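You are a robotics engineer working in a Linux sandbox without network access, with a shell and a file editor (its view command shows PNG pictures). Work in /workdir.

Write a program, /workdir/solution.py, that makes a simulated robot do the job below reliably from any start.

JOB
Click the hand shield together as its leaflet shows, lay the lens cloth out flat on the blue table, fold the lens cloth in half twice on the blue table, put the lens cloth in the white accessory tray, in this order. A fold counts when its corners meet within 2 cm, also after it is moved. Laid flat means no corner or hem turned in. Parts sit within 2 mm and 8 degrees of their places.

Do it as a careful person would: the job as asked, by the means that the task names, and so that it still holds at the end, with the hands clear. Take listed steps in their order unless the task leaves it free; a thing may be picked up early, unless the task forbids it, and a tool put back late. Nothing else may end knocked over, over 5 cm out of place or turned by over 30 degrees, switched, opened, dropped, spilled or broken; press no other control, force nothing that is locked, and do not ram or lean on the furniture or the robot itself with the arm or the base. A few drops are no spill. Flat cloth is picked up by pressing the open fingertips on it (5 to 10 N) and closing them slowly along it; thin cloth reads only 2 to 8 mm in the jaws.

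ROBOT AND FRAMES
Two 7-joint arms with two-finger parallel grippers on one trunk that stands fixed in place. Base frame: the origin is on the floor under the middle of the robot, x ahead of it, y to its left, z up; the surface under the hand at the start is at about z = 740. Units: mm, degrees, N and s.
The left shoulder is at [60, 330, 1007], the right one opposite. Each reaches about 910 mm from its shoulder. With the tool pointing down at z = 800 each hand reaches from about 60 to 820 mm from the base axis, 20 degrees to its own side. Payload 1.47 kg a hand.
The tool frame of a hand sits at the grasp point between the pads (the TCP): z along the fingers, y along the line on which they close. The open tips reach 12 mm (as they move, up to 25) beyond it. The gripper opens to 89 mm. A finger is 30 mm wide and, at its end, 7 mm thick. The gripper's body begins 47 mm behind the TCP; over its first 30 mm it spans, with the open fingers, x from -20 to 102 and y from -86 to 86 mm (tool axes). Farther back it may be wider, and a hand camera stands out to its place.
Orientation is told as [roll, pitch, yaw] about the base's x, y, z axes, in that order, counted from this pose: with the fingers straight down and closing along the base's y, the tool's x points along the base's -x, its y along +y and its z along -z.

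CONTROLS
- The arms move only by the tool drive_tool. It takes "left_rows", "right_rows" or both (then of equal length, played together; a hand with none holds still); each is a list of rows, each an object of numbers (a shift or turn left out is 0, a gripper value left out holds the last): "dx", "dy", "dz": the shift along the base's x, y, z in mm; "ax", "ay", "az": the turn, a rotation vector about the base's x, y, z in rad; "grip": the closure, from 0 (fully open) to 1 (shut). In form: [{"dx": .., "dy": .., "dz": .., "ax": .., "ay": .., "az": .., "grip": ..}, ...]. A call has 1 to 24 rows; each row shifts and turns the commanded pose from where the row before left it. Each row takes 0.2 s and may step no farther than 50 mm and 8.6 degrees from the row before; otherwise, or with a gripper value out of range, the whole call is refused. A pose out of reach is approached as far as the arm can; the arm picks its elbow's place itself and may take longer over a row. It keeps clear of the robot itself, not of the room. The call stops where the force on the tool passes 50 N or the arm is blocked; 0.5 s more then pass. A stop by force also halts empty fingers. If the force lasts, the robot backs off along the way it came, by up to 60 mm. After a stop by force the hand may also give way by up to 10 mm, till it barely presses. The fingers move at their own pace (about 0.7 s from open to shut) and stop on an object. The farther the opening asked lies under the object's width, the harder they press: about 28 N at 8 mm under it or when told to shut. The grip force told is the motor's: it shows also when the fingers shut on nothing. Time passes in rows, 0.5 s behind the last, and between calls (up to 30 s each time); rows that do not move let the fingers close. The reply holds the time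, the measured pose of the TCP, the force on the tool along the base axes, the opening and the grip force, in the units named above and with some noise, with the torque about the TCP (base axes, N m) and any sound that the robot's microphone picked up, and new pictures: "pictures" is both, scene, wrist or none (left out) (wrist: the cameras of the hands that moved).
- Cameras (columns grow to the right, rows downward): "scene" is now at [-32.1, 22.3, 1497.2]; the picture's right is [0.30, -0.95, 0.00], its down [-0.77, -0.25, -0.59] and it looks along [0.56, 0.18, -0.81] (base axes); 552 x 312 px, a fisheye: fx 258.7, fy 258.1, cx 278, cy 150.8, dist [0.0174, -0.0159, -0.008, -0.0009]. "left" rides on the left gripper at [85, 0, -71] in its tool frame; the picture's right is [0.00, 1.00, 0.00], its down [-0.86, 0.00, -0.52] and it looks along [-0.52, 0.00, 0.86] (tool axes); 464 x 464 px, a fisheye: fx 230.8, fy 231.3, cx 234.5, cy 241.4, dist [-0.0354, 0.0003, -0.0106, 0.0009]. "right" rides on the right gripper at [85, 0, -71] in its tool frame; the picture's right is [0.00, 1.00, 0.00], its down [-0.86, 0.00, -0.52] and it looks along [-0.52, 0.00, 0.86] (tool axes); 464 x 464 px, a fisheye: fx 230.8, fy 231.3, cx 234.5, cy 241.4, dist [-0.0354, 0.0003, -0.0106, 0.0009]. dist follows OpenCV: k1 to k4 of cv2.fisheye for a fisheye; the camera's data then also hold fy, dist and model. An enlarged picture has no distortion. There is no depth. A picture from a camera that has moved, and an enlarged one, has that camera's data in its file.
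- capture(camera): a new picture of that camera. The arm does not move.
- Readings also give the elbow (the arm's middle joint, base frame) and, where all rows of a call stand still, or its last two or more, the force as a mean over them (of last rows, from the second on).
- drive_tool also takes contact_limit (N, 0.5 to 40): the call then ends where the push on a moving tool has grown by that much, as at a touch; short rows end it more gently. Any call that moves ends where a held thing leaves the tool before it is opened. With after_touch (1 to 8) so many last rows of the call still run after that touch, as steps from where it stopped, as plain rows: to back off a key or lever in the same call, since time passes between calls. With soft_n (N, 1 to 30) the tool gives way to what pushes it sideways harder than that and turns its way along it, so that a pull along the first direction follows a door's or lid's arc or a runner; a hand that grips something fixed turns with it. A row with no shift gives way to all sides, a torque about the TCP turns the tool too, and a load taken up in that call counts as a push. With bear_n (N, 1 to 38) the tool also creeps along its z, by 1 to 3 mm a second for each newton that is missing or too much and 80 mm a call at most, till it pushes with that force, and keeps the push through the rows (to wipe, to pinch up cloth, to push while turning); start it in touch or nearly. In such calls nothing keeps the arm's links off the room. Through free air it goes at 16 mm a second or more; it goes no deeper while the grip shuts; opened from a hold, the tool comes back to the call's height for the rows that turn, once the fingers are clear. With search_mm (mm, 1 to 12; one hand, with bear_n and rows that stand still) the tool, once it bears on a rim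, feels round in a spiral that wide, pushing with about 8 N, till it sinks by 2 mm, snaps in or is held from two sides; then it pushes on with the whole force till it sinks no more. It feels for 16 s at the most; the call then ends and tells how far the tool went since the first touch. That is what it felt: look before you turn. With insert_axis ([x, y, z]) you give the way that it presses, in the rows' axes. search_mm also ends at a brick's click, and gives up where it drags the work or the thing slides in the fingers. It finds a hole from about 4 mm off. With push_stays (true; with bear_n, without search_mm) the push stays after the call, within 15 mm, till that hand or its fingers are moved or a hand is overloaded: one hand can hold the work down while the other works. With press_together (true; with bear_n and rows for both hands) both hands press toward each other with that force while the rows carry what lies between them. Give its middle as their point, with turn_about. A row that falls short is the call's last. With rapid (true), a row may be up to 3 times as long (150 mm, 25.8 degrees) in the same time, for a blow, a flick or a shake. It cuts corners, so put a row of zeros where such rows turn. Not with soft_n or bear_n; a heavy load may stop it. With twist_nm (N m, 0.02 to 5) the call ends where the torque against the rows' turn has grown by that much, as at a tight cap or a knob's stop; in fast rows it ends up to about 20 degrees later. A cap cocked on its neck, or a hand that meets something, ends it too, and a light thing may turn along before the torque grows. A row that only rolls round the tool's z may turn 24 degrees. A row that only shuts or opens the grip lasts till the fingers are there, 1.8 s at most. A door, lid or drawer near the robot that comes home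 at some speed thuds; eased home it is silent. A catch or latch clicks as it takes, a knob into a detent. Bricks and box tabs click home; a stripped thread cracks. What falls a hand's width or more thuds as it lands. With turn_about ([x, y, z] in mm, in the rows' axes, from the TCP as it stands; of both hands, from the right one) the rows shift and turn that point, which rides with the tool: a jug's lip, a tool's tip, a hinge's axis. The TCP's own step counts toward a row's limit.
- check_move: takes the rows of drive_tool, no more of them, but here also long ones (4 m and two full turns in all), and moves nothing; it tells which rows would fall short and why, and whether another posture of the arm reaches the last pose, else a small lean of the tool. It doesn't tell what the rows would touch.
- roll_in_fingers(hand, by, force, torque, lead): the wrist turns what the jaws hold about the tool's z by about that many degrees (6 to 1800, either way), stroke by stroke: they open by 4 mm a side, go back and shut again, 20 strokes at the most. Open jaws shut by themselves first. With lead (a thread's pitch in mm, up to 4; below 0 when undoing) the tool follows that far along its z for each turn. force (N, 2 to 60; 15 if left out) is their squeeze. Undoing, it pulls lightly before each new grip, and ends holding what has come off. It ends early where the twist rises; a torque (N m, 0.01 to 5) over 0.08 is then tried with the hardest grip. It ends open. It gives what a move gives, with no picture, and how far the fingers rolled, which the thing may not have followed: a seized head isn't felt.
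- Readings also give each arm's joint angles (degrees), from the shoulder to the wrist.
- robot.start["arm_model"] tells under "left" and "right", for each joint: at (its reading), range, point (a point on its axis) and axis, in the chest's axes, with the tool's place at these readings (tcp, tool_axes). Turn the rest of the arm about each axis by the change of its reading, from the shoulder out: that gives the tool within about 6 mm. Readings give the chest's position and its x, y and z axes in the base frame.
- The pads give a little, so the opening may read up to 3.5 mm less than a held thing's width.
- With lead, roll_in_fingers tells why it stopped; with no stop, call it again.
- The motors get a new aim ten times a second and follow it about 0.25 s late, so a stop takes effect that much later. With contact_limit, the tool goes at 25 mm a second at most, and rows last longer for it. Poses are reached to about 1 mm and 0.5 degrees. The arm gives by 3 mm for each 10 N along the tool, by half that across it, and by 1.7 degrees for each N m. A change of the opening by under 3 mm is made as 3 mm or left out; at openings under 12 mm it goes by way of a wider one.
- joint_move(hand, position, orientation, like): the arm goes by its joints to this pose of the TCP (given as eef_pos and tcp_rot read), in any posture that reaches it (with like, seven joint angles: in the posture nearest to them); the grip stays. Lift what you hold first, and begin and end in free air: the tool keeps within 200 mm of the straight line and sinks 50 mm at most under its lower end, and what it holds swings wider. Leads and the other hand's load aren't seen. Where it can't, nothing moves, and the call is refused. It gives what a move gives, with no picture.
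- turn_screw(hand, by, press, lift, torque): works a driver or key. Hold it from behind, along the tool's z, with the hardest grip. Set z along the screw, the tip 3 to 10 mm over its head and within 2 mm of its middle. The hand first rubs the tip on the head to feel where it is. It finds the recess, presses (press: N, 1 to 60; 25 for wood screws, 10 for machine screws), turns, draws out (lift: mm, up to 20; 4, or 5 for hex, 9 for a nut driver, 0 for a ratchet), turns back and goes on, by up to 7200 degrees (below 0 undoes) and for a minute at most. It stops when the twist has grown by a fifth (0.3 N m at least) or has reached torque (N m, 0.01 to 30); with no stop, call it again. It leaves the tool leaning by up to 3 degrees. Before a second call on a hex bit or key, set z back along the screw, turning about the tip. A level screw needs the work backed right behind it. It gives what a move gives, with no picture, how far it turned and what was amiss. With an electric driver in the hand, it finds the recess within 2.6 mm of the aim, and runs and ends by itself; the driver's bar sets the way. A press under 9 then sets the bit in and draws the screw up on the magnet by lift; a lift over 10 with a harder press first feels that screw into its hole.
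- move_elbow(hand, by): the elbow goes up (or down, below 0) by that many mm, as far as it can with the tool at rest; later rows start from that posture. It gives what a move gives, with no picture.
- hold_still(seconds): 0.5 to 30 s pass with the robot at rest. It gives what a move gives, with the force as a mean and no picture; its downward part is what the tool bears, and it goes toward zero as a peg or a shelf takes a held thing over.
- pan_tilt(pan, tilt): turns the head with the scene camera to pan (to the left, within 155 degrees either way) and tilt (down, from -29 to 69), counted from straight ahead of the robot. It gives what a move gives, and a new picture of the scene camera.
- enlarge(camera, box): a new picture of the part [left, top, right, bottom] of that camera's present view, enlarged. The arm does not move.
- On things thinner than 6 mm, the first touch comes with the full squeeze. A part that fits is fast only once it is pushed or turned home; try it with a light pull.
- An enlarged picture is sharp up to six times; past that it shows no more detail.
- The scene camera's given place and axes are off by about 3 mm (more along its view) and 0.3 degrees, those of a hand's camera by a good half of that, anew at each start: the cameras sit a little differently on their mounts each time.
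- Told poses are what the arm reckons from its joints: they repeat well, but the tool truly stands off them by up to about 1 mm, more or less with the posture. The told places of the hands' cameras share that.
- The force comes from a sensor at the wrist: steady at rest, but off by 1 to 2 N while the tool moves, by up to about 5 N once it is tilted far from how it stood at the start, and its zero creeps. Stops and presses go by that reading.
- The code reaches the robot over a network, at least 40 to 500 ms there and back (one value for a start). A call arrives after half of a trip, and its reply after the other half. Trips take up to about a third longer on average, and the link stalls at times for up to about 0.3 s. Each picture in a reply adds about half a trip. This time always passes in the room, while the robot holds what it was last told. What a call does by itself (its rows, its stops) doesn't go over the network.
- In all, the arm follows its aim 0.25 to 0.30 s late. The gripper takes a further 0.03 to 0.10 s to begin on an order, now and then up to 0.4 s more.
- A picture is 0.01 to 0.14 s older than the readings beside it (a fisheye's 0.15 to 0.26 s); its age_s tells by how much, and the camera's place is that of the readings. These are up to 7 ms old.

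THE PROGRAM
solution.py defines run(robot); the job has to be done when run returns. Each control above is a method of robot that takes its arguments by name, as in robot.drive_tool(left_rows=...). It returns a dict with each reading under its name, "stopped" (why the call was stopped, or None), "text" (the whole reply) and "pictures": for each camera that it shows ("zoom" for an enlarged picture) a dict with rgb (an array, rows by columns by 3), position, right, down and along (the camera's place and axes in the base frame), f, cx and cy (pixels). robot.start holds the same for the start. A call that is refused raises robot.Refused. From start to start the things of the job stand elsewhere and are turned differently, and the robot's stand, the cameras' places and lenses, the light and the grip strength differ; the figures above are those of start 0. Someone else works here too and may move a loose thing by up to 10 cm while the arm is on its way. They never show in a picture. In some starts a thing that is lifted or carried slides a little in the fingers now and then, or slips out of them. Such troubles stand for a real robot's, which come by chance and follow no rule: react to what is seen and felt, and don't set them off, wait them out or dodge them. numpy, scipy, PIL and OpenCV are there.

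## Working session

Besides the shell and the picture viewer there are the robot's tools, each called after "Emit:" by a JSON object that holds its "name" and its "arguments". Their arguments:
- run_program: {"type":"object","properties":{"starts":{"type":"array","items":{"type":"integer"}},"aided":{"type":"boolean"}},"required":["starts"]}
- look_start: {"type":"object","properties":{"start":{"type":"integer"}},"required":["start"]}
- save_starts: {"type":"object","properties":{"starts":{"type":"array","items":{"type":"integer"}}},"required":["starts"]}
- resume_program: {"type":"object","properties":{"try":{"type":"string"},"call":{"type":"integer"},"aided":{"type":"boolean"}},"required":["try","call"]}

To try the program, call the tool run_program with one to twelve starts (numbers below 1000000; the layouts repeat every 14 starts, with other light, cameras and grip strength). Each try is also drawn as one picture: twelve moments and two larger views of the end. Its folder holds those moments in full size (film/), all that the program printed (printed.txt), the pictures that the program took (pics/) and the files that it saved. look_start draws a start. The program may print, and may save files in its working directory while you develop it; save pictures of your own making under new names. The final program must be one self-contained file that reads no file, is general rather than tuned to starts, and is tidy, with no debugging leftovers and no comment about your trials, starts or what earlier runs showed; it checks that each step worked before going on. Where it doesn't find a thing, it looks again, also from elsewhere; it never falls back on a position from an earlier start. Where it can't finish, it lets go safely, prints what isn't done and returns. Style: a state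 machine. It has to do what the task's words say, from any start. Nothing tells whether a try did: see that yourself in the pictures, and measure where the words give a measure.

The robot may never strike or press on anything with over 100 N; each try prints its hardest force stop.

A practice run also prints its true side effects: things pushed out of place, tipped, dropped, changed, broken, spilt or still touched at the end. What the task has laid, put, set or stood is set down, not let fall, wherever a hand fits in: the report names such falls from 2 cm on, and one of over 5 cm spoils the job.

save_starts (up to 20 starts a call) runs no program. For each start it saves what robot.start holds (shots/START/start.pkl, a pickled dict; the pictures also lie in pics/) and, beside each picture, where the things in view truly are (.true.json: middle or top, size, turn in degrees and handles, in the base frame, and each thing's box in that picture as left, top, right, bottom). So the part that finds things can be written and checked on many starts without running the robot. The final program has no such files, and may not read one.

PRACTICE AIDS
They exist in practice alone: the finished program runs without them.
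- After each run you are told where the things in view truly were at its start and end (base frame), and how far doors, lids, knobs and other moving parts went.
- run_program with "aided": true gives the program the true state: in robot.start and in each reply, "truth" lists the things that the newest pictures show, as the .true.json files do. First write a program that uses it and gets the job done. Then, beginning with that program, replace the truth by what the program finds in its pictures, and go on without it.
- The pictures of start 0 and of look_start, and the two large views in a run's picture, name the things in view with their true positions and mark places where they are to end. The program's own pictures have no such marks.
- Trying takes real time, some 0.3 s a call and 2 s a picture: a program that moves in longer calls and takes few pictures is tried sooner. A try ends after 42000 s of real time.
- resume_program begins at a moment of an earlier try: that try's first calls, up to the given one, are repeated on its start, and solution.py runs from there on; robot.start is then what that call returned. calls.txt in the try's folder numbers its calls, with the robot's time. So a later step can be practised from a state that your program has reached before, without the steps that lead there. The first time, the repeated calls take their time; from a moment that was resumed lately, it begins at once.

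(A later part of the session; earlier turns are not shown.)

```bash
cd /workdir; cat dev/dbg.py dev/e25.py
```

```text
# ---- development only
import os, pickle
def log(*a):
    with open('log.txt', 'a') as f: print(*a, file=f)
def keep(name, obj):
    pickle.dump(obj, open(name + '.pkl', 'wb'))
def truth(o, name):
    for t in o.get('truth') or []:
        if t['name'] == name: return t
_note = Rig.note
def _n(self, r):
    _note(self, r)
    s = 't%.1f' % r.get('t', -1)
    for a in self.arms:
        k = np.r_[a.position * 8, a.opening, a.axes.ravel() * 50, a.force]
        if np.abs(getattr(a, '_k', 1e9) - k).max() > 1.5:
            a._k = k
            s += f" {a.name[0]} {a.reading('eef_pos')} {a.reading('tcp_rot')} F{a.reading('wrist_force')} T{a.reading('torque')} w{a.opening}/{a.reading('grasp_force')} J{[int(j) for j in a.reading('joint angles')]}".replace(', ', ',')
    known = ('t:', 'left_', 'right_', 'chest', 'head', 'pictures', 'left joints', 'right joints', 'stops so')
    extra = [l for l in r.get('text', '').split('\n') if not l.startswith(known)]
    log(s, str(r.get('stopped') or '')[:70], ' | '.join(l[:200] for l in extra if l != r.get('stopped')))
    return r
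Rig.note = _n
SEEN = {'n': 0, 'truth': None}
def _cap(self, camera):
    r = self.robot.capture(camera=camera); SEEN['truth'] = r.get('truth'); return r['pictures'][camera]
def _enl(self, camera, box):
    r = self.robot.enlarge(camera=camera, box=box); SEEN['truth'] = r.get('truth'); return r['pictures']['zoom']
Rig.capture, Rig.enlarge = _cap, _enl
_look = Arm.look
def _l(self, points=None):
    import inspect
    pic = _look(self, points); SEEN['n'] += 1
    names = [f.function for f in inspect.stack()[1:3]]; tag = '%03d_%s' % (SEEN['n'], names[1] if names[0] in ('look_down', 'see', 'look_over') else names[0])
    keep('p_' + tag, (pic, self.position, self.axes, self.opening, SEEN['truth']))
    log('  pic', tag, *[f"{t['name'].split()[1]}{t['centre']}y{t['yaw']}t{t['tilt']}".replace('.0', '').replace(', ', ',') for t in SEEN['truth'] or [] if any(k in t['name'] for k in ('glass', 'shield'))] if LOG_PARTS else [cloth_line(SEEN['truth'])])
    return pic
Arm.look = _l
LOG_PARTS = True
_fit = Model.fit
def _f(self, pic, pose, free=(0, 1, 5), reaches=(8, 4, 2, 1.5), front=np.inf):
    import inspect
    p, s = _fit(self, pic, pose, free, reaches, front)
    if inspect.stack()[1].function != 'locate':
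        d = pose.inverse() @ p; log('    fit', self.name, np.round(p.origin, 1), 'yaw %.1f' % p.yaw, 'moved', np.round(d.origin, 2), np.round(np.degrees(rotvec(d.axes)), 1), 'share %.2f' % s)
    return p, s
Model.fit = _f
_loc = Model.locate
def _lc(self, pic, *guess):
    p, s = _loc(self, pic, *guess); log('    locate', self.name, np.round(p(self.size * UP / 2), 1), 'yaw %.1f tilt %.1f share %.2f' % (p.yaw, p.tilt, s)); return p, s
Model.locate = _lc
def cloth_line(T):
    t = next((t for t in T or [] if t['name'] == 'lens cloth'), None)
    if not t: return ''
    k = np.array(t['own_corners']); k = (k - np.r_[SEEN.get('o', (0, 0)), 740]).round().astype(int)
    D = lambda i, j: length(k[i] - k[j])
    return 'cloth %s top %d open %.2f pairs %d %d | %d %d all %d' % (str(k.tolist()).replace(', ', ','), t['top_z'] - 740, t['lies_open'], D(0, 1), D(2, 3), D(1, 2), D(3, 0), max(D(i, j) for i in range(4) for j in range(i)))
def ct(rig, tag):
    log('  ct', tag, cloth_line(rig.last.get('truth')))
def peek(rig, tag, xy, h=150):
    pic = SEEN.get('scene') or rig.capture('scene'); SEEN['scene'] = pic
    rig.enlarge('scene', box_round(pic, np.r_[square(xy, 180, TABLE), square(xy, 160, TABLE + h)])); log('  peek', tag, cloth_line(SEEN['truth']))
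import traceback
def _wrap_method(cls, name, after=None):
    f = getattr(cls, name)
    def g(self, *a, **k):
        r = f(self, *a, **k); after(self, r, *a, **k); return r
    setattr(cls, name, g)
def _shape_line(self, r):
    s = '  shape t%.0f area %.2f' % (self.rig.last['t'], self.shape.area / SIDE ** 2)
    if self.corners is not None:
        s += ' rect %s size %s misfit %s' % (str(np.round(self.corners - self.zone.origin).astype(int).tolist()).replace(', ', ','), np.round(measures(self.corners)), np.round(self.shape.misfit(self.corners)))
    log(s)
_wrap_method(Cloth, 'survey', _shape_line)
_wrap_method(Cloth, 'stretch', lambda s, r: log('  stretch', round(s.span), round(r)))
for _m in ('trail', 'comb', 'hang', 'stow'):
    _wrap_method(Cloth, _m, (lambda m: lambda s, r, *a, **k: ct(s.rig, m))(_m))
def _zone(self, r, *a):
    SEEN['o'] = self.origin; log('zone', self.origin)
_wrap_method(Zone, '__init__', _zone)
_pinch, _hem, _rub, _shut = pinch, hem_near, rub, shut
def pinch(places, opening, firmly=False):
    r = _pinch(places, opening, firmly); log('  pinch', opening, *['%s%s=%.1f/%.0f' % (a.name[0], np.round(p[:2] - SEEN.get('o', 0)).astype(int), a.opening, a.reading('grasp_force')) for a, p in places.items()]); return r
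def shut(arms):
    t = arms[0].rig.last['t']; _shut(arms); log('  shut %.1fs' % (arms[0].rig.last['t'] - t), *['%s=%.1f/%.0f' % (a.name[0], a.opening, a.reading('grasp_force')) for a in arms])
def hem_near(pic, p, w):
    r = _hem(pic, p, w); log('  hem moved %.1f' % ((r - p) @ w)); return r
def rub(arm, place, opening, shift, spin=0.0):
    log('  rub', np.round(place[:2] - SEEN['o']), np.round(shift), round(spin)); return _rub(arm, place, opening, shift, spin)
def _state(name):
    f = getattr(Job, name)
    def g(self):
        global LOG_PARTS
        LOG_PARTS = name.upper() in SHIELD_STATES
        log('==', name.upper(), 't%.0f' % self.rig.last['t'])
        try: return f(self)
        except (Trouble, self.rig.robot.Refused) as e:
            log('!!', str(e)[:150]); raise
        except Exception as e:
            log('!! CRASH', traceback.format_exc()); raise Trouble('crash')
    setattr(Job, name, g)
for _s in State:
    if _s is not State.DONE: _state(_s.name.lower())
def corner_shot(cloth, k, off):
    L, c = cloth.left, cloth.corners[k]; axes = tool(270)
    L.travel(at(c + off, TABLE + 150) - axes @ CAMERA_IN_TOOL, axes); L.look(square(c - 0.25 * np.array(off), 38, TABLE))
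_cal = calibrate
def calibrate(arm):
    _cal(arm); log('calib', arm.name, np.round(arm.eye - CAMERA_IN_TOOL, 1), np.round(arm.gains, 2))
CAP = 930
import json, random
def true_k(rig):
    t = truth(rig.last, 'lens cloth')
    return None if not t else np.array(t['own_corners'], float)
def note_k(job, tag, **more):
    rig = job.rig; rig.drive({rig.left: STILL[:1]}); k = true_k(rig)
    if k is None: return
    k = k[job.ids] - np.r_[job.cloth.zone.origin, 740]; c = job.cloth.corners
    rec = dict(tag=tag, t=rig.last['t'], pic=SEEN['n'], k=k.tolist(), rect=None if c is None else (c - job.cloth.zone.origin).tolist(),
               misfit=None if c is None else [float(m) for m in job.cloth.shape.misfit(c)], **more)
    with open('fold.jsonl', 'a') as f: print(json.dumps(rec), file=f)
    log('  K', tag, k.round().astype(int).tolist(), 'all %.0f' % max(length(a - b) for a in k for b in k), more)
class Trial(Job):
    def fold_once(self):
        rig, cloth = self.rig, self.cloth
        rig.drive({rig.left: STILL[:1]}); k = true_k(rig); c = k[:, :2].mean(0)
        self.ids = [int(np.argmax((k[:, :2] - c) @ heading(a))) for a in (-135, 135, -45, 45)]  # top near, top far, low near, low far
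        note_k(self, 'flat')
        try: return Job.fold_once(self)
        finally: note_k(self, 'strip', ok=bool(cloth.halved))
    def fold_again(self):
        rig, cloth = self.rig, self.cloth
        def hang(way, v):
            cloth.both([cloth.lifted(25)], 80); rig.drive({rig.left: STILL})
            rig.left.look(square(tip_of(rig.left)[:2] + [0, 5], 60, TABLE + 15)); note_k(self, 'lifted', w=[a.opening for a in (rig.right, rig.left)], g=[a.reading('grasp_force') for a in (rig.right, rig.left)])
            cloth.both([cloth.lifted(-15)], 80)
            del cloth.hang
            r = cloth.hang(way, v); note_k(self, 'hung', w=[a.opening for a in (rig.right, rig.left)]); return r
        cloth.hang = hang
        try: r = Job.fold_again(self)
        finally:
            cloth.__dict__.pop('hang', None); note_k(self, 'packet', ok=bool(cloth.quartered))
        corner_shot(cloth, 1, (-50, 50)); corner_shot(cloth, 3, (10, 70))
        return r
    def stow_cloth(self):
        cloth = self.cloth; how = random.Random(os.getcwd() + str(self.rig.last['t'])).choice([(27, 46), (19, 32)])
        cloth.stow = lambda: Cloth.stow(cloth, *how)
        try: Job.stow_cloth(self)
        finally: note_k(self, 'stowed', how=how, ok=self.cloth_steps == 4)
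        corner_shot(cloth, 3, (20, 20))
        return State.JUDGE_CLOTH if self.rig.last['t'] < CAP - 260 else State.RETURN_TRAY
    def spread_cloth(self):
        if self.rig.last['t'] > CAP - 170: return State.RETURN_TRAY
        return Job.spread_cloth(self)
def run(robot):
    global PATIENCE
    PATIENCE = CAP
    Trial(robot).run()
```

```bash
cd /workdir; grep -v '^t[0-9]' runs/041_start137/log.txt | cut -c1-210 | sed -n 1,110p
```

```text
== PREPARE t0
calib left [-1.8  0.7  1.3] [1.06 1.   1.01]
calib right [ 0.3 -1.  -2.3] [1.03 1.   1.05]
== SURVEY_BOARD t7
  pic 001_survey cover[690,-188,759]y-90t0 green[610,-188,759]y-90t0 cover[530,-188,759]y-90t0 glass[419,-261,755]y-126t9 shield[434,5,771]y0t0 shield[604,8,766]y-90t0
    fit red shell [603.    7.1 753. ] yaw -0.0 moved [-4.54  0.9   0.  ] [ 0.  0. -0.] share 0.99
    fit red shell [612.5   7.1 753. ] yaw 180.0 moved [-4.92 -0.9   0.  ] [ 0.  0. -0.] share 0.92
    fit window holder [650.9   6.7 753. ] yaw 90.0 moved [-0.35 -1.87  0.  ] [0. 0. 0.] share 0.77
    fit grip socket [551.3   7.  753. ] yaw -0.0 moved [ 2.26 -0.18  0.  ] [0. 0. 0.] share 0.98
    fit window holder [558.1   7.1 753. ] yaw -90.0 moved [ 0.03 -8.34  0.  ] [0. 0. 0.] share 0.02
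    fit grip socket [657.   6. 753.] yaw 180.0 moved [9.44 1.07 0.  ] [0. 0. 0.] share 0.13
  pic 002_measure cover[690,-188,759]y-90t0 green[610,-188,759]y-90t0 cover[530,-188,759]y-90t0 glass[419,-261,755]y-126t9 shield[434,5,771]y0t0 shield[604,8,766]y-90t0 leaflet[882,244,873]y-96t0
    fit window holder [650.1   6.7 753.8] yaw 89.9 moved [-0.39 -1.1   0.84] [ 0.  0. -0.] share 1.00
== FIND_PART t17
    locate clear cover glass [ 532.1 -185.1  774.3] yaw 89.7 tilt 4.6 share 0.97
    locate clear cover glass [ 688.5 -187.   767.4] yaw 90.6 tilt 3.7 share 0.99
    locate clear cover glass [ 611.7 -189.4  760.3] yaw 90.1 tilt 0.0 share 0.95
    locate clear cover glass [649.9   2.5 786.4] yaw 91.5 tilt 8.1 share 0.80
  pic 003_find cover[690,-188,759]y-90t0 green[610,-188,759]y-90t0 cover[530,-188,759]y-90t0 glass[419,-261,755]y-126t9 shield[434,5,771]y0t0 shield[604,8,766]y-90t0
    locate clear cover glass [ 689.8 -188.9  760.3] yaw 90.0 tilt 0.0 share 1.00
== PICK_PART t20
== LINE_UP t27
  pic 004_size_up cover[549,7,801]y-90t1 green[610,-188,759]y-90t0 cover[530,-188,759]y-90t0 glass[419,-261,755]y-126t9 shield[434,5,771]y0t0 shield[604,8,766]y-90t0 leaflet[882,244,873]y-96t0
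    fit clear cover glass [549.2   5.7 799.8] yaw 90.2 moved [-1.3  -0.17 -0.68] [0.  0.7 0. ] share 0.90
  pic 005_line_up cover[648,8,779]y-90t1 green[610,-188,759]y-90t0 cover[530,-188,759]y-90t0 glass[419,-261,755]y-126t9 shield[434,5,771]y0t0 shield[604,8,766]y-90t0 leaflet[882,244,873]y-96t0
    fit window holder [650.3   6.7 753.8] yaw 89.9 moved [ 0.04 -0.22  0.  ] [0. 0. 0.] share 0.91
    fit clear cover glass [648.9   6.7 777.9] yaw 90.0 moved [ 0.02 -0.    0.  ] [0. 0. 0.] share 0.93
== SEAT_PART t39
== CHECK_PART t42
  pic 006_measure cover[647,7,760]y-90t0 green[610,-188,759]y-90t0 cover[530,-188,759]y-90t0 glass[419,-261,755]y-126t9 shield[434,5,771]y0t0 shield[601,8,766]y-90t0 leaflet[882,244,873]y-96t0
    fit window holder [647.3   7.2 753. ] yaw 90.3 moved [ 0.43  3.02 -0.87] [0.  0.  0.4] share 1.00
== FIND_PART t43
    locate dark green filter glass [ 611.3 -189.   759.5] yaw 90.0 tilt 0.0 share 1.00
    locate dark green filter glass [649.1   2.1 788.1] yaw 91.3 tilt 6.4 share 0.84
    locate dark green filter glass [ 527.6 -185.   759.5] yaw 89.9 tilt 0.0 share 0.93
    locate dark green filter glass [ 684.6 -194.6  798. ] yaw 98.3 tilt 20.1 share 0.85
  pic 007_find cover[647,7,760]y-90t0 green[610,-188,759]y-90t0 cover[530,-188,759]y-90t0 glass[419,-261,755]y-126t9 shield[434,5,771]y0t0 shield[601,8,766]y-90t0
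    locate dark green filter glass [ 609.4 -189.3  759.5] yaw 90.1 tilt 0.0 share 0.83
== PICK_PART t46
== LINE_UP t53
!! stopped in row 2 (right hand): the held thing left the tool; the commanded pose is now the measured one
== CLEAR_HANDS t54
== SURVEY_BOARD t57
  pic 008_survey cover[647,7,760]y-90t0 green[614,-188,759]y-88t0 cover[530,-188,759]y-90t0 glass[419,-261,755]y-126t9 shield[434,5,771]y0t0 shield[601,8,766]y-90t0
    fit red shell [601.    7.2 753. ] yaw 0.2 moved [-3.53 -0.02  0.  ] [0.  0.  0.2] share 1.00
    fit red shell [607.2   7.2 753. ] yaw -179.8 moved [-2.63  0.03  0.  ] [0.  0.  0.2] share 0.91
    fit window holder [648.4   7.4 753. ] yaw 90.2 moved [ 0.09 -1.34  0.  ] [0. 0. 0.] share 0.72
    fit grip socket [548.8   7.  753. ] yaw 0.2 moved [ 1.78 -0.01  0.  ] [0. 0. 0.] share 0.99
    fit window holder [554.6   7.  753. ] yaw -89.8 moved [-0.   -6.64  0.  ] [0. 0. 0.] share 0.01
    fit grip socket [652.7   6.9 753. ] yaw -179.8 moved [8.5  0.41 0.  ] [0. 0. 0.] share 0.18
  pic 009_measure cover[647,7,760]y-90t0 green[614,-188,759]y-88t0 cover[530,-188,759]y-90t0 glass[419,-261,755]y-126t9 shield[434,5,771]y0t0 shield[601,8,766]y-90t0 leaflet[882,244,873]y-96t0
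    fit window holder [647.3   6.6 753.2] yaw 90.2 moved [-0.76 -0.27  0.22] [0. 0. 0.] share 1.00
== FIND_PART t64
    locate dark green filter glass [ 615.8 -188.9  759.7] yaw 91.6 tilt 0.0 share 1.00
    locate dark green filter glass [640.4   3.1 762.7] yaw 89.5 tilt 16.2 share 0.90
    locate dark green filter glass [ 535.1 -192.8  759.7] yaw 90.1 tilt 0.0 share 0.95
    locate dark green filter glass [ 527.8 -154.7  766.6] yaw 89.5 tilt 18.1 share 0.72
  pic 010_find cover[647,7,760]y-90t0 green[614,-188,759]y-88t0 cover[530,-188,759]y-90t0 glass[419,-261,755]y-126t9 shield[434,5,771]y0t0 shield[601,8,766]y-90t0
    locate dark green filter glass [ 614.1 -188.7  759.7] yaw 91.8 tilt 0.0 share 0.82
== PICK_PART t67
== LINE_UP t75
!! stopped in row 7 (right hand): the held thing left the tool; the commanded pose is now the measured one
== CLEAR_HANDS t78
== SURVEY_BOARD t81
  pic 011_survey cover[647,7,760]y-90t0 green[547,-4,764]y-88t0 cover[530,-188,759]y-90t0 glass[419,-261,755]y-126t9 shield[434,5,771]y0t0 shield[601,8,766]y-90t0
    fit red shell [599.4   6.5 753.2] yaw 0.3 moved [-4.15  1.26  0.  ] [0.  0.  0.3] share 0.98
    fit red shell [608.9   6.5 753.2] yaw -179.7 moved [-5.31 -1.33  0.  ] [0.  0.  0.3] share 0.91
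    fit window holder [646.4   6.2 753.2] yaw 90.3 moved [-0.59 -0.99  0.  ] [0. 0. 0.] share 0.90
    fit grip socket [545.1   6.3 753.2] yaw 0.3 moved [-0.32  0.1   0.  ] [0. 0. 0.] share 0.26
    fit window holder [562.9   6.3 753.2] yaw -89.7 moved [0. 0. 0.] [0. 0. 0.] share 0.00
    fit grip socket [652.2  -5.1 753.2] yaw -179.7 moved [10.74 11.88  0.  ] [0. 0. 0.] share 0.17
  pic 012_measure cover[647,7,760]y-90t0 green[547,-4,764]y-88t0 cover[530,-188,759]y-90t0 glass[419,-261,755]y-126t9 shield[434,5,771]y0t0 shield[601,8,766]y-90t0 leaflet[882,244,873]y-96t0
    fit window holder [647.3   7.2 753.6] yaw 90.2 moved [ 0.48 -1.94  0.44] [ 0.   0.  -0.1] share 1.00
== FIND_PART t88
    locate dark green filter glass [547.5  -3.2 760.1] yaw 91.9 tilt 0.0 share 1.00
    locate dark green filter glass [644.1   1.5 760.1] yaw 90.2 tilt 0.0 share 0.93
    locate dark green filter glass [ 527.2 -192.5  760.1] yaw 89.9 tilt 0.0 share 0.92
    locate dark green filter glass [ 406.6 -266.5  740. ] yaw 56.0 tilt 2.2 share 0.78
  pic 013_find cover[647,7,760]y-90t0 green[547,-4,764]y-88t0 cover[530,-188,759]y-90t0 glass[419,-261,755]y-126t9 shield[434,5,771]y0t0 shield[601,8,766]y-90t0
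    locate dark green filter glass [547.8  -6.3 760.1] yaw 92.0 tilt 0.0 share 1.00
== PICK_PART t90
== LINE_UP t97
  pic 014_size_up cover[647,7,760]y-90t0 green[547,10,807]y-90t0 cover[530,-188,759]y-90t0 glass[419,-261,755]y-126t9 shield[434,5,771]y0t0 shield[601,8,766]y-90t0 leaflet[882,244,873]y-96t0
    fit dark green filter glass [547.7   8.6 805.7] yaw 90.4 moved [ 1.95 -0.22  5.63] [ 0.   0.5 -0. ] share 0.96
!! the part has slid in the fingers
== CLEAR_HANDS t99
== SURVEY_BOARD t107
  pic 015_survey cover[647,7,760]y-90t0 green[548,-3,764]y-88t0 cover[530,-188,759]y-90t0 glass[419,-261,755]y-126t9 shield[434,5,771]y0t0 shield[601,8,766]y-90t0
    fit red shell [599.2   7.  753.6] yaw 0.3 moved [-1.39  0.84  0.  ] [0.  0.  0.3] share 0.99
    fit red shell [602.9   7.1 753.6] yaw -179.7 moved [-2.32 -0.86  0.  ] [0.  0.  0.3] share 0.88
    fit window holder [646.5   6.8 753.6] yaw 90.3 moved [-0.49 -1.35  0.  ] [0. 0. 0.] share 0.72
    fit grip socket [549.6  12.2 753.6] yaw 0.3 moved [4.43 5.4  0.  ] [0. 0. 0.] share 0.38
    fit window holder [549.   -1.9 753.6] yaw -89.7 moved [ 8.64 -7.97  0.  ] [0. 0. 0.] share 0.46
    fit grip socket [651.6  -1.4 753.6] yaw -179.7 moved [5.37 8.7  0.  ] [0. 0. 0.] share 0.14
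  pic 016_measure cover[647,7,760]y-90t0 green[548,-3,764]y-88t0 cover[530,-188,759]y-90t0 glass[419,-261,755]y-126t9 shield[434,5,771]y0t0 shield[601,8,766]y-90t0 leaflet[882,244,873]y-96t0
    fit window holder [647.4   7.  753.7] yaw 90.2 moved [-0.28 -2.2   0.08] [ 0.  0. -0.] share 1.00
== FIND_PART t114
    locate dark green filter glass [549.1  -3.3 760.2] yaw 92.1 tilt 0.0 share 1.00
    locate dark green filter glass [628.9   1.5 789. ] yaw 91.3 tilt 3.5 share 0.73
    locate dark green filter glass [ 534.9 -209.2  756.6] yaw 91.7 tilt 7.8 share 0.81
    locate dark green filter glass [ 417.3 -280.1  739.9] yaw 54.2 tilt 7.7 share 0.85
  pic 017_find cover[647,7,760]y-90t0 green[548,-3,764]y-88t0 cover[530,-188,759]y-90t0 glass[419,-261,755]y-126t9 shield[434,5,771]y0t0 shield[601,8,766]y-90t0
    locate dark green filter glass [548.7  -5.7 760.2] yaw 91.9 tilt 0.0 share 1.00
== PICK_PART t117
== LINE_UP t124
  pic 018_size_up cover[648,7,760]y-90t0 green[547,9,806]y-90t0 cover[530,-188,759]y-90t0 glass[419,-261,755]y-126t9 shield[434,5,771]y0t0 shield[601,8,766]y-90t0 leaflet[882,244,873]y-96t0
    fit dark green filter glass [547.6   7.9 805.2] yaw 90.4 moved [ 1.4  -0.08  5.27] [-0.   0.7  0. ] share 0.97
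!! the part has slid in the fingers
== CLEAR_HANDS t126
== SURVEY_BOARD t134
```

```bash
cd /workdir; cat dev/pv.py; cat dev/off.py; cat dev/v31.py
```

```text
# plan views of saved looks: pv.py cols half step  run:start:picnum[@u,v] ...
import sys, glob, pickle, re; sys.path[:0] = ['/workdir', '/workdir/dev']
import solution as S; S.log = lambda *a: None
from solution import *
from PIL import Image
np.set_printoptions(suppress=True, precision=1, linewidth=200)
def zone_in(d):
    for l in open(d + '/log.txt'):
        if l.startswith('zone'): return np.array([float(x) for x in re.findall(r'[-\d.]+', l)])
    k = int(d.split('start')[-1]) % 14
    return np.array((320, 322.5) if k in (0, 2, 3, 6, 9, 10) else (370, 122.5) if k in (7, 11) else (370, 172.5))
def load(spec):
    r, s, n = spec.split(':'); d = f'/workdir/runs/{int(r):03d}_start{s}'
    f = glob.glob(f'{d}/p_{int(n):03d}_*.pkl')[0]; return (*pickle.load(open(f, 'rb')), zone_in(d), f)
def corners_of(T):
    t = next((t for t in T or [] if t['name'] == 'lens cloth'), None)
    return None if t is None else np.array(t['own_corners'])
def view(spec, half, step, mark=True):
    spec, _, c = spec.partition('@'); pic, pos, axes, op, T, o, f = load(spec)
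    if c == 'raw': im = cv2.resize(pic['rgb'], (int(2 * half / step) + 1,) * 2); P = None
    else:
        c = o + [float(x) for x in c.split(',')] if c else on_plane(pic, np.array(pic['rgb'].shape[1::-1]) / 2, TABLE)[:2] if pic.get('model') != 'fisheye' else o + [160, 170]
        P = Plan(pic, c, half, TABLE + 2, step); im = P.rgb.copy()
    K = corners_of(T)
    if mark and K is not None and P:
        for i, k in enumerate(K):
            q = P.cell(on_plane(pic, project(pic, k), TABLE + 2)).astype(int); cv2.circle(im, tuple(map(int, q)), 2, [(255, 0, 0), (0, 160, 0), (0, 0, 255), (200, 0, 200)][i], -1)
    if P: im = np.ascontiguousarray(im[::-1, ::-1])
    cv2.putText(im, spec, (3, 14), 0, 0.45, (0, 0, 0), 1); return im
def tile(ims, cols):
    h, w = max(i.shape[0] for i in ims), max(i.shape[1] for i in ims); out = np.zeros((-(-len(ims) // cols) * h, cols * w, 3), np.uint8)
    for n, im in enumerate(ims): out[n // cols * h:n // cols * h + im.shape[0], n % cols * w:n % cols * w + im.shape[1]] = im
    Image.fromarray(out).save('/workdir/pics/m.png')
if __name__ == '__main__':
    tile([view(s, float(sys.argv[2]), float(sys.argv[3])) for s in sys.argv[4:]], int(sys.argv[1]))
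import json, glob, sys, pickle
from PIL import Image
from core import *
def load(path):
    p = json.load(open(path.replace('.png', '.json')))
    for k in ('position', 'right', 'down', 'along', 'dist'):
        if k in p: p[k] = np.array(p[k])
    p['rgb'] = np.array(Image.open(path).convert('RGB'))
    return p
def grid(plan, every=10, ref=(0, 0)):
    im = plan.rgb.copy()
    for x in np.arange(math.ceil((plan.x.min() - ref[0]) / every) * every, plan.x.max() - ref[0], every):
        r = int(round((x + ref[0] - plan.origin[0]) / plan.step)); im[r, ::4] = (0, 255, 0); cv2.putText(im, str(int(x)), (0, r), 0, .35, (255, 255, 255))
    for y in np.arange(math.ceil((plan.y.min() - ref[1]) / every) * every, plan.y.max() - ref[1], every):
        c = int(round((y + ref[1] - plan.origin[1]) / plan.step)); im[::4, c] = (0, 255, 0); cv2.putText(im, str(int(y)), (c, 10), 0, .35, (255, 255, 255))
    return im
def tile(ims, cols, out='/workdir/pics/m.png'):
    ims = [np.dstack([i] * 3) if i.ndim == 2 else i for i in ims]
    h = max(i.shape[0] for i in ims); w = max(i.shape[1] for i in ims)
    W = np.zeros((h * ((len(ims) + cols - 1) // cols), w * min(cols, len(ims)), 3), np.uint8)
    for k, i in enumerate(ims): W[k // cols * h:k // cols * h + i.shape[0], k % cols * w:k % cols * w + i.shape[1]] = i
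    Image.fromarray(W).save(out)
from pv import *
ims=[]
for d in sorted(glob.glob('/workdir/runs/%03d_start*'%int(sys.argv[1]))):
    run,st=int(d.split('/')[-1][:3]),int(d.split('start')[-1])
    L=[l for l in open(d+'/log.txt') if not l.startswith('t')]
    for i,l in enumerate(L):
        if l.startswith('!!') and any(k in l for k in sys.argv[2:]):
            j=max(k for k in range(i) if L[k].startswith('== SPREAD'))
            pics=[int(x.split()[1][:3]) for x in L[j:i] if x.startswith('  pic')]; n0=[int(x.split()[1][:3]) for x in L[:j] if x.startswith('  pic')][-1]
            print(st,l.strip()[:30],len(pics),[x.strip() for x in L[j:i] if 'pinch' in x], [x for x in L[j:i] if x.startswith('  pic')][-1].split('cloth')[1][:60])
            im=view(f'{run}:{st}:{n0}@170,150',190,1.3); m=re.search(r'l\[ *(\d+) +(\d+)',[x for x in L[j:i] if 'pinch' in x][0])
            cv2.circle(im,(int(146-(int(m[2])-150)/1.3),int(146-(int(m[1])-170)/1.3)),9,(255,0,0),2)
            ims+=[im,view(f'{run}:{st}:{pics[-1]}@170,150' if 'still' in l else f'{run}:{st}:{pics[-1]}@raw',190,1.3)]
tile(ims[:36],6)
```

```bash
cd /workdir; for s in 136 138 139 140 141 142 143 144 145 146 147; do echo "--- $s"; grep -v '^t[0-9]' runs/041_start$s/log.txt | sed '/== MAKE_ROOM/,$d' | grep -B2 '^!!' | grep -v '^--' | cut -c1-170; done
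```

```text
--- 136
  pic 008_size_up cover[599,208,760]y-90t0 green[497,209,805]y-90t1 cover[480,12,759]y-90t0 glass[355,-69,753]y83t8 shield[374,258,764]y22t90 shield[552,208,766]y-90t0 le
    fit dark green filter glass [496.7 208.6 803.7] yaw -90.3 moved [-0.58  0.2   3.88] [-0.   0.9 -0. ] share 0.87
!! the part has slid in the fingers
  pic 012_size_up cover[599,208,760]y-90t0 green[498,208,805]y-90t1 cover[480,12,759]y-90t0 glass[355,-69,753]y83t8 shield[374,258,764]y22t90 shield[552,208,766]y-90t0 le
    fit dark green filter glass [498.2 208.6 803.4] yaw -90.3 moved [-0.28  0.28  3.45] [-0.   1.2  0. ] share 0.85
!! the part has slid in the fingers
--- 138
  pic 008_size_up cover[649,61,760]y-90t0 green[549,60,804]y-90t3 cover[530,-138,759]y-90t0 glass[420,-153,756]y-108t0 shield[434,55,771]y0t0 shield[603,60,766]y-90t0 lea
    fit dark green filter glass [548.9  59.7 802.7] yaw 89.9 moved [-0.25 -0.09  3.01] [-0.   3.5 -0. ] share 0.91
!! the part has slid in the fingers
  pic 012_size_up cover[649,61,760]y-90t0 green[548,62,805]y-90t3 cover[530,-138,759]y-90t0 glass[420,-153,756]y-108t0 shield[434,55,771]y0t0 shield[603,60,766]y-90t0 lea
    fit dark green filter glass [548.4  61.3 803.8] yaw 90.3 moved [ 0.48 -0.16  2.84] [-0.  3. -0.] share 0.96
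!! the part has slid in the fingers
  pic 016_size_up cover[649,61,760]y-90t0 green[548,61,805]y-90t3 cover[530,-138,759]y-90t0 glass[420,-153,756]y-108t0 shield[434,55,771]y0t0 shield[603,60,766]y-90t0 lea
    fit dark green filter glass [548.6  61.2 803.5] yaw 90.0 moved [-0.03 -0.11  4.63] [-0.   3.4 -0. ] share 0.91
!! the part has slid in the fingers
  pic 020_size_up cover[649,61,760]y-90t0 green[549,61,805]y-90t3 cover[530,-138,759]y-90t0 glass[420,-153,756]y-108t0 shield[434,55,771]y0t0 shield[603,60,766]y-90t0 lea
    fit dark green filter glass [548.6  60.6 803.2] yaw 90.4 moved [ 0.31 -0.19  3.99] [-0.   3.1 -0. ] share 0.93
!! the part has slid in the fingers
  pic 024_size_up cover[649,61,760]y-90t0 green[549,59,805]y-90t4 cover[530,-138,759]y-90t0 glass[420,-153,756]y-108t0 shield[434,55,771]y0t0 shield[603,60,766]y-90t0 lea
    fit dark green filter glass [549.1  59.1 803.1] yaw 90.4 moved [ 0.79 -0.25  3.24] [0.  3.5 0. ] share 0.90
!! the part has slid in the fingers
    locate black grip [434.   55.3 771.4] yaw 89.3 tilt 0.0 share 0.89
== PICK_PART t322
!! the black grip is not in the fingers
--- 139
== PICK_PART t92
== LINE_UP t100
!! stopped in row 8 (right hand): the held thing left the tool; the commanded pose is now the measured one
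  pic 024_find cover[645,57,766]y-90t0 green[645,56,763]y-90t0 cover[645,57,760]y-90t0 glass[644,56,774]y-90t0 shield[431,4,771]y1t0 shield[598,57,766]y-90t0
    locate black grip [ 416.7 -131.9  791.5] yaw -90.6 tilt 93.1 share 0.26
!! the black grip is not in sight
    fit grip socket [542.3  56.4 752.8] yaw -0.1 moved [-0.97 -0.46  0.  ] [0. 0. 0.] share 0.88
    fit black grip [508.2  57.2 767.7] yaw -0.2 moved [1.3 0.  0. ] [0. 0. 0.] share 0.87
!! the black grip does not go in
    fit grip socket [542.5  56.6 752.8] yaw -0.1 moved [0.26 0.15 0.  ] [0. 0. 0.] share 0.94
    fit black grip [505.7  57.2 767.6] yaw -0.3 moved [-0.25  0.   -0.  ] [0. 0. 0.] share 0.59
!! the black grip does not go in
--- 140
== PICK_PART t72
== LINE_UP t78
!! stopped in row 4 (left hand): the held thing left the tool; the commanded pose is now the measured one
    locate black grip [379.4 208.5 768.3] yaw 89.1 tilt 1.1 share 0.96
== PICK_PART t232
!! the black grip is not in the fingers
    fit grip socket [494.3 208.7 754.4] yaw 0.8 moved [-0.58 -1.34  0.  ] [0. 0. 0.] share 0.82
    fit black grip [460.3 211.5 769.5] yaw 0.9 moved [-0.04  0.    0.  ] [0. 0. 0.] share 0.70
!! the black grip does not go in
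    fit grip socket [493.3 210.6 754.4] yaw 0.8 moved [-0.93  1.96  0.  ] [0. 0. 0.] share 0.88
    fit black grip [459.6 210.3 769.4] yaw 0.9 moved [0.01 0.   0.  ] [0. 0. 0.] share 0.85
!! the black grip does not go in
    fit grip socket [493.2 211.1 754.4] yaw 0.8 moved [-0.16  0.53  0.  ] [0. 0. 0.] share 0.88
    fit black grip [458.2 212.3 769.3] yaw 1.2 moved [-0.02  0.   -0.  ] [0. 0. 0.] share 0.80
!! the black grip does not go in
--- 141
--- 142
== PICK_PART t133
== LINE_UP t139
!! stopped in row 7 (left hand): the held thing left the tool; the commanded pose is now the measured one
    fit grip socket [492.6 210.9 752.5] yaw -0.3 moved [-1.17 -0.84  0.  ] [0. 0. 0.] share 0.78
    fit black grip [459.2 211.7 766.8] yaw -0.0 moved [-0.01  0.    0.  ] [0. 0. 0.] share 0.85
!! the black grip does not go in
--- 143
  pic 008_size_up cover[600,207,760]y-90t0 green[499,208,806]y-91t1 cover[480,12,759]y-90t0 glass[374,-32,756]y-180t0 shield[384,205,771]y0t0 shield[553,208,766]y-90t0 le
    fit dark green filter glass [497.9 209.  804.5] yaw -90.7 moved [-0.17 -0.18  4.02] [-0.  -0.1  0. ] share 0.95
!! the part has slid in the fingers
  pic 012_size_up cover[600,207,760]y-90t0 green[499,208,805]y-90t0 cover[480,12,759]y-90t0 glass[374,-32,756]y-180t0 shield[384,205,771]y0t0 shield[553,208,766]y-90t0 le
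    fit dark green filter glass [498.4 208.7 803.6] yaw -90.3 moved [-0.42 -0.1   3.33] [ 0.  -0.1  0. ] share 0.98
!! the part has slid in the fingers
  pic 020_size_up cover[598,207,760]y-90t0 green[598,207,763]y-90t0 cover[497,207,802]y-90t0 glass[374,-32,756]y-180t0 shield[384,205,771]y0t0 shield[551,208,766]y-90t0 l
    fit clear cover glass [496.6 207.8 801.7] yaw -90.5 moved [ 0.31 -0.09  0.77] [ 0.   0.7 -0. ] share 0.96
!! stopped in row 5 (left hand): the held thing left the tool; the commanded pose is now the measured one
== PICK_PART t157
== LINE_UP t163
!! stopped in row 12 (left hand): the held thing left the tool; the commanded pose is now the measured one
    fit yellow retainer [596.9 207.2 777.1] yaw -90.6 moved [0.19 0.   0.  ] [0. 0. 0.] share 1.00
== SEAT_PART t195
!! the yellow retainer does not snap in
  pic 029_size_up cover[596,207,760]y-90t0 green[596,208,763]y-90t0 cover[596,205,770]y-90t4 glass[497,208,810]y89t4 shield[384,205,771]y0t0 shield[549,208,766]y-90t0 lea
    fit yellow retainer [496.2 207.7 802.3] yaw -90.9 moved [ 0.93 -0.21  5.13] [ 0. -6. -0.] share 0.68
!! the part has slid in the fingers
    fit yellow retainer [595.4 205.  779. ] yaw -90.1 moved [1.75 0.   0.  ] [0. 0. 0.] share 0.62
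== SEAT_PART t243
!! the yellow retainer jams
    locate black grip [384.9 205.5 767.2] yaw 90.2 tilt 1.5 share 0.94
== PICK_PART t266
!! the fingers came down on something
--- 144
  pic 008_size_up cover[649,58,760]y-90t0 green[549,58,801]y-90t1 cover[530,-138,759]y-90t0 glass[412,-225,753]y81t7 shield[434,55,771]y0t0 shield[602,58,766]y-90t0 leafl
    fit dark green filter glass [549.2  58.3 799.5] yaw 89.4 moved [-1.97 -0.16 -1.37] [0.  0.2 0. ] share 0.99
!! the part has slid in the fingers
--- 145
  pic 004_size_up cover[690,-138,759]y-90t0 green[610,-138,759]y-90t0 cover[549,58,801]y-91t0 glass[419,-192,756]y33t0 shield[434,55,771]y0t0 shield[604,58,766]y-90t0 lea
    fit clear cover glass [548.2  57.7 799.7] yaw 89.6 moved [-0.65  0.04 -0.43] [ 0.   0.7 -0. ] share 0.88
!! stopped in row 5 (right hand): the held thing left the tool; the commanded pose is now the measured one
== PICK_PART t80
== LINE_UP t88
!! stopped in row 7 (right hand): the held thing left the tool; the commanded pose is now the measured one
--- 146
  pic 008_size_up cover[600,207,760]y-90t0 green[499,209,801]y-91t0 cover[480,12,759]y-90t0 glass[393,-8,756]y-116t0 shield[384,205,771]y0t0 shield[553,208,766]y-90t0 lea
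    fit dark green filter glass [500.1 208.5 799.8] yaw -90.5 moved [-0.15  0.26  0.04] [-0.   0.2  0. ] share 0.99
!! stopped in row 5 (left hand): the held thing left the tool; the commanded pose is now the measured one
  pic 012_size_up cover[600,207,760]y-90t0 green[596,208,769]y-90t12 cover[499,209,802]y-90t1 glass[393,-8,756]y-116t0 shield[384,205,771]y0t0 shield[553,208,766]y-90t0 l
    fit clear cover glass [500.5 208.4 801.4] yaw -90.1 moved [-0.37  0.32  1.62] [-0.  -0.1 -0. ] share 0.82
!! the clear cover glass touched before the rim
== CLEAR_HANDS t83
!! stopped in row 1 (left hand): the held thing left the tool; the commanded pose is now the measured one
--- 147
```

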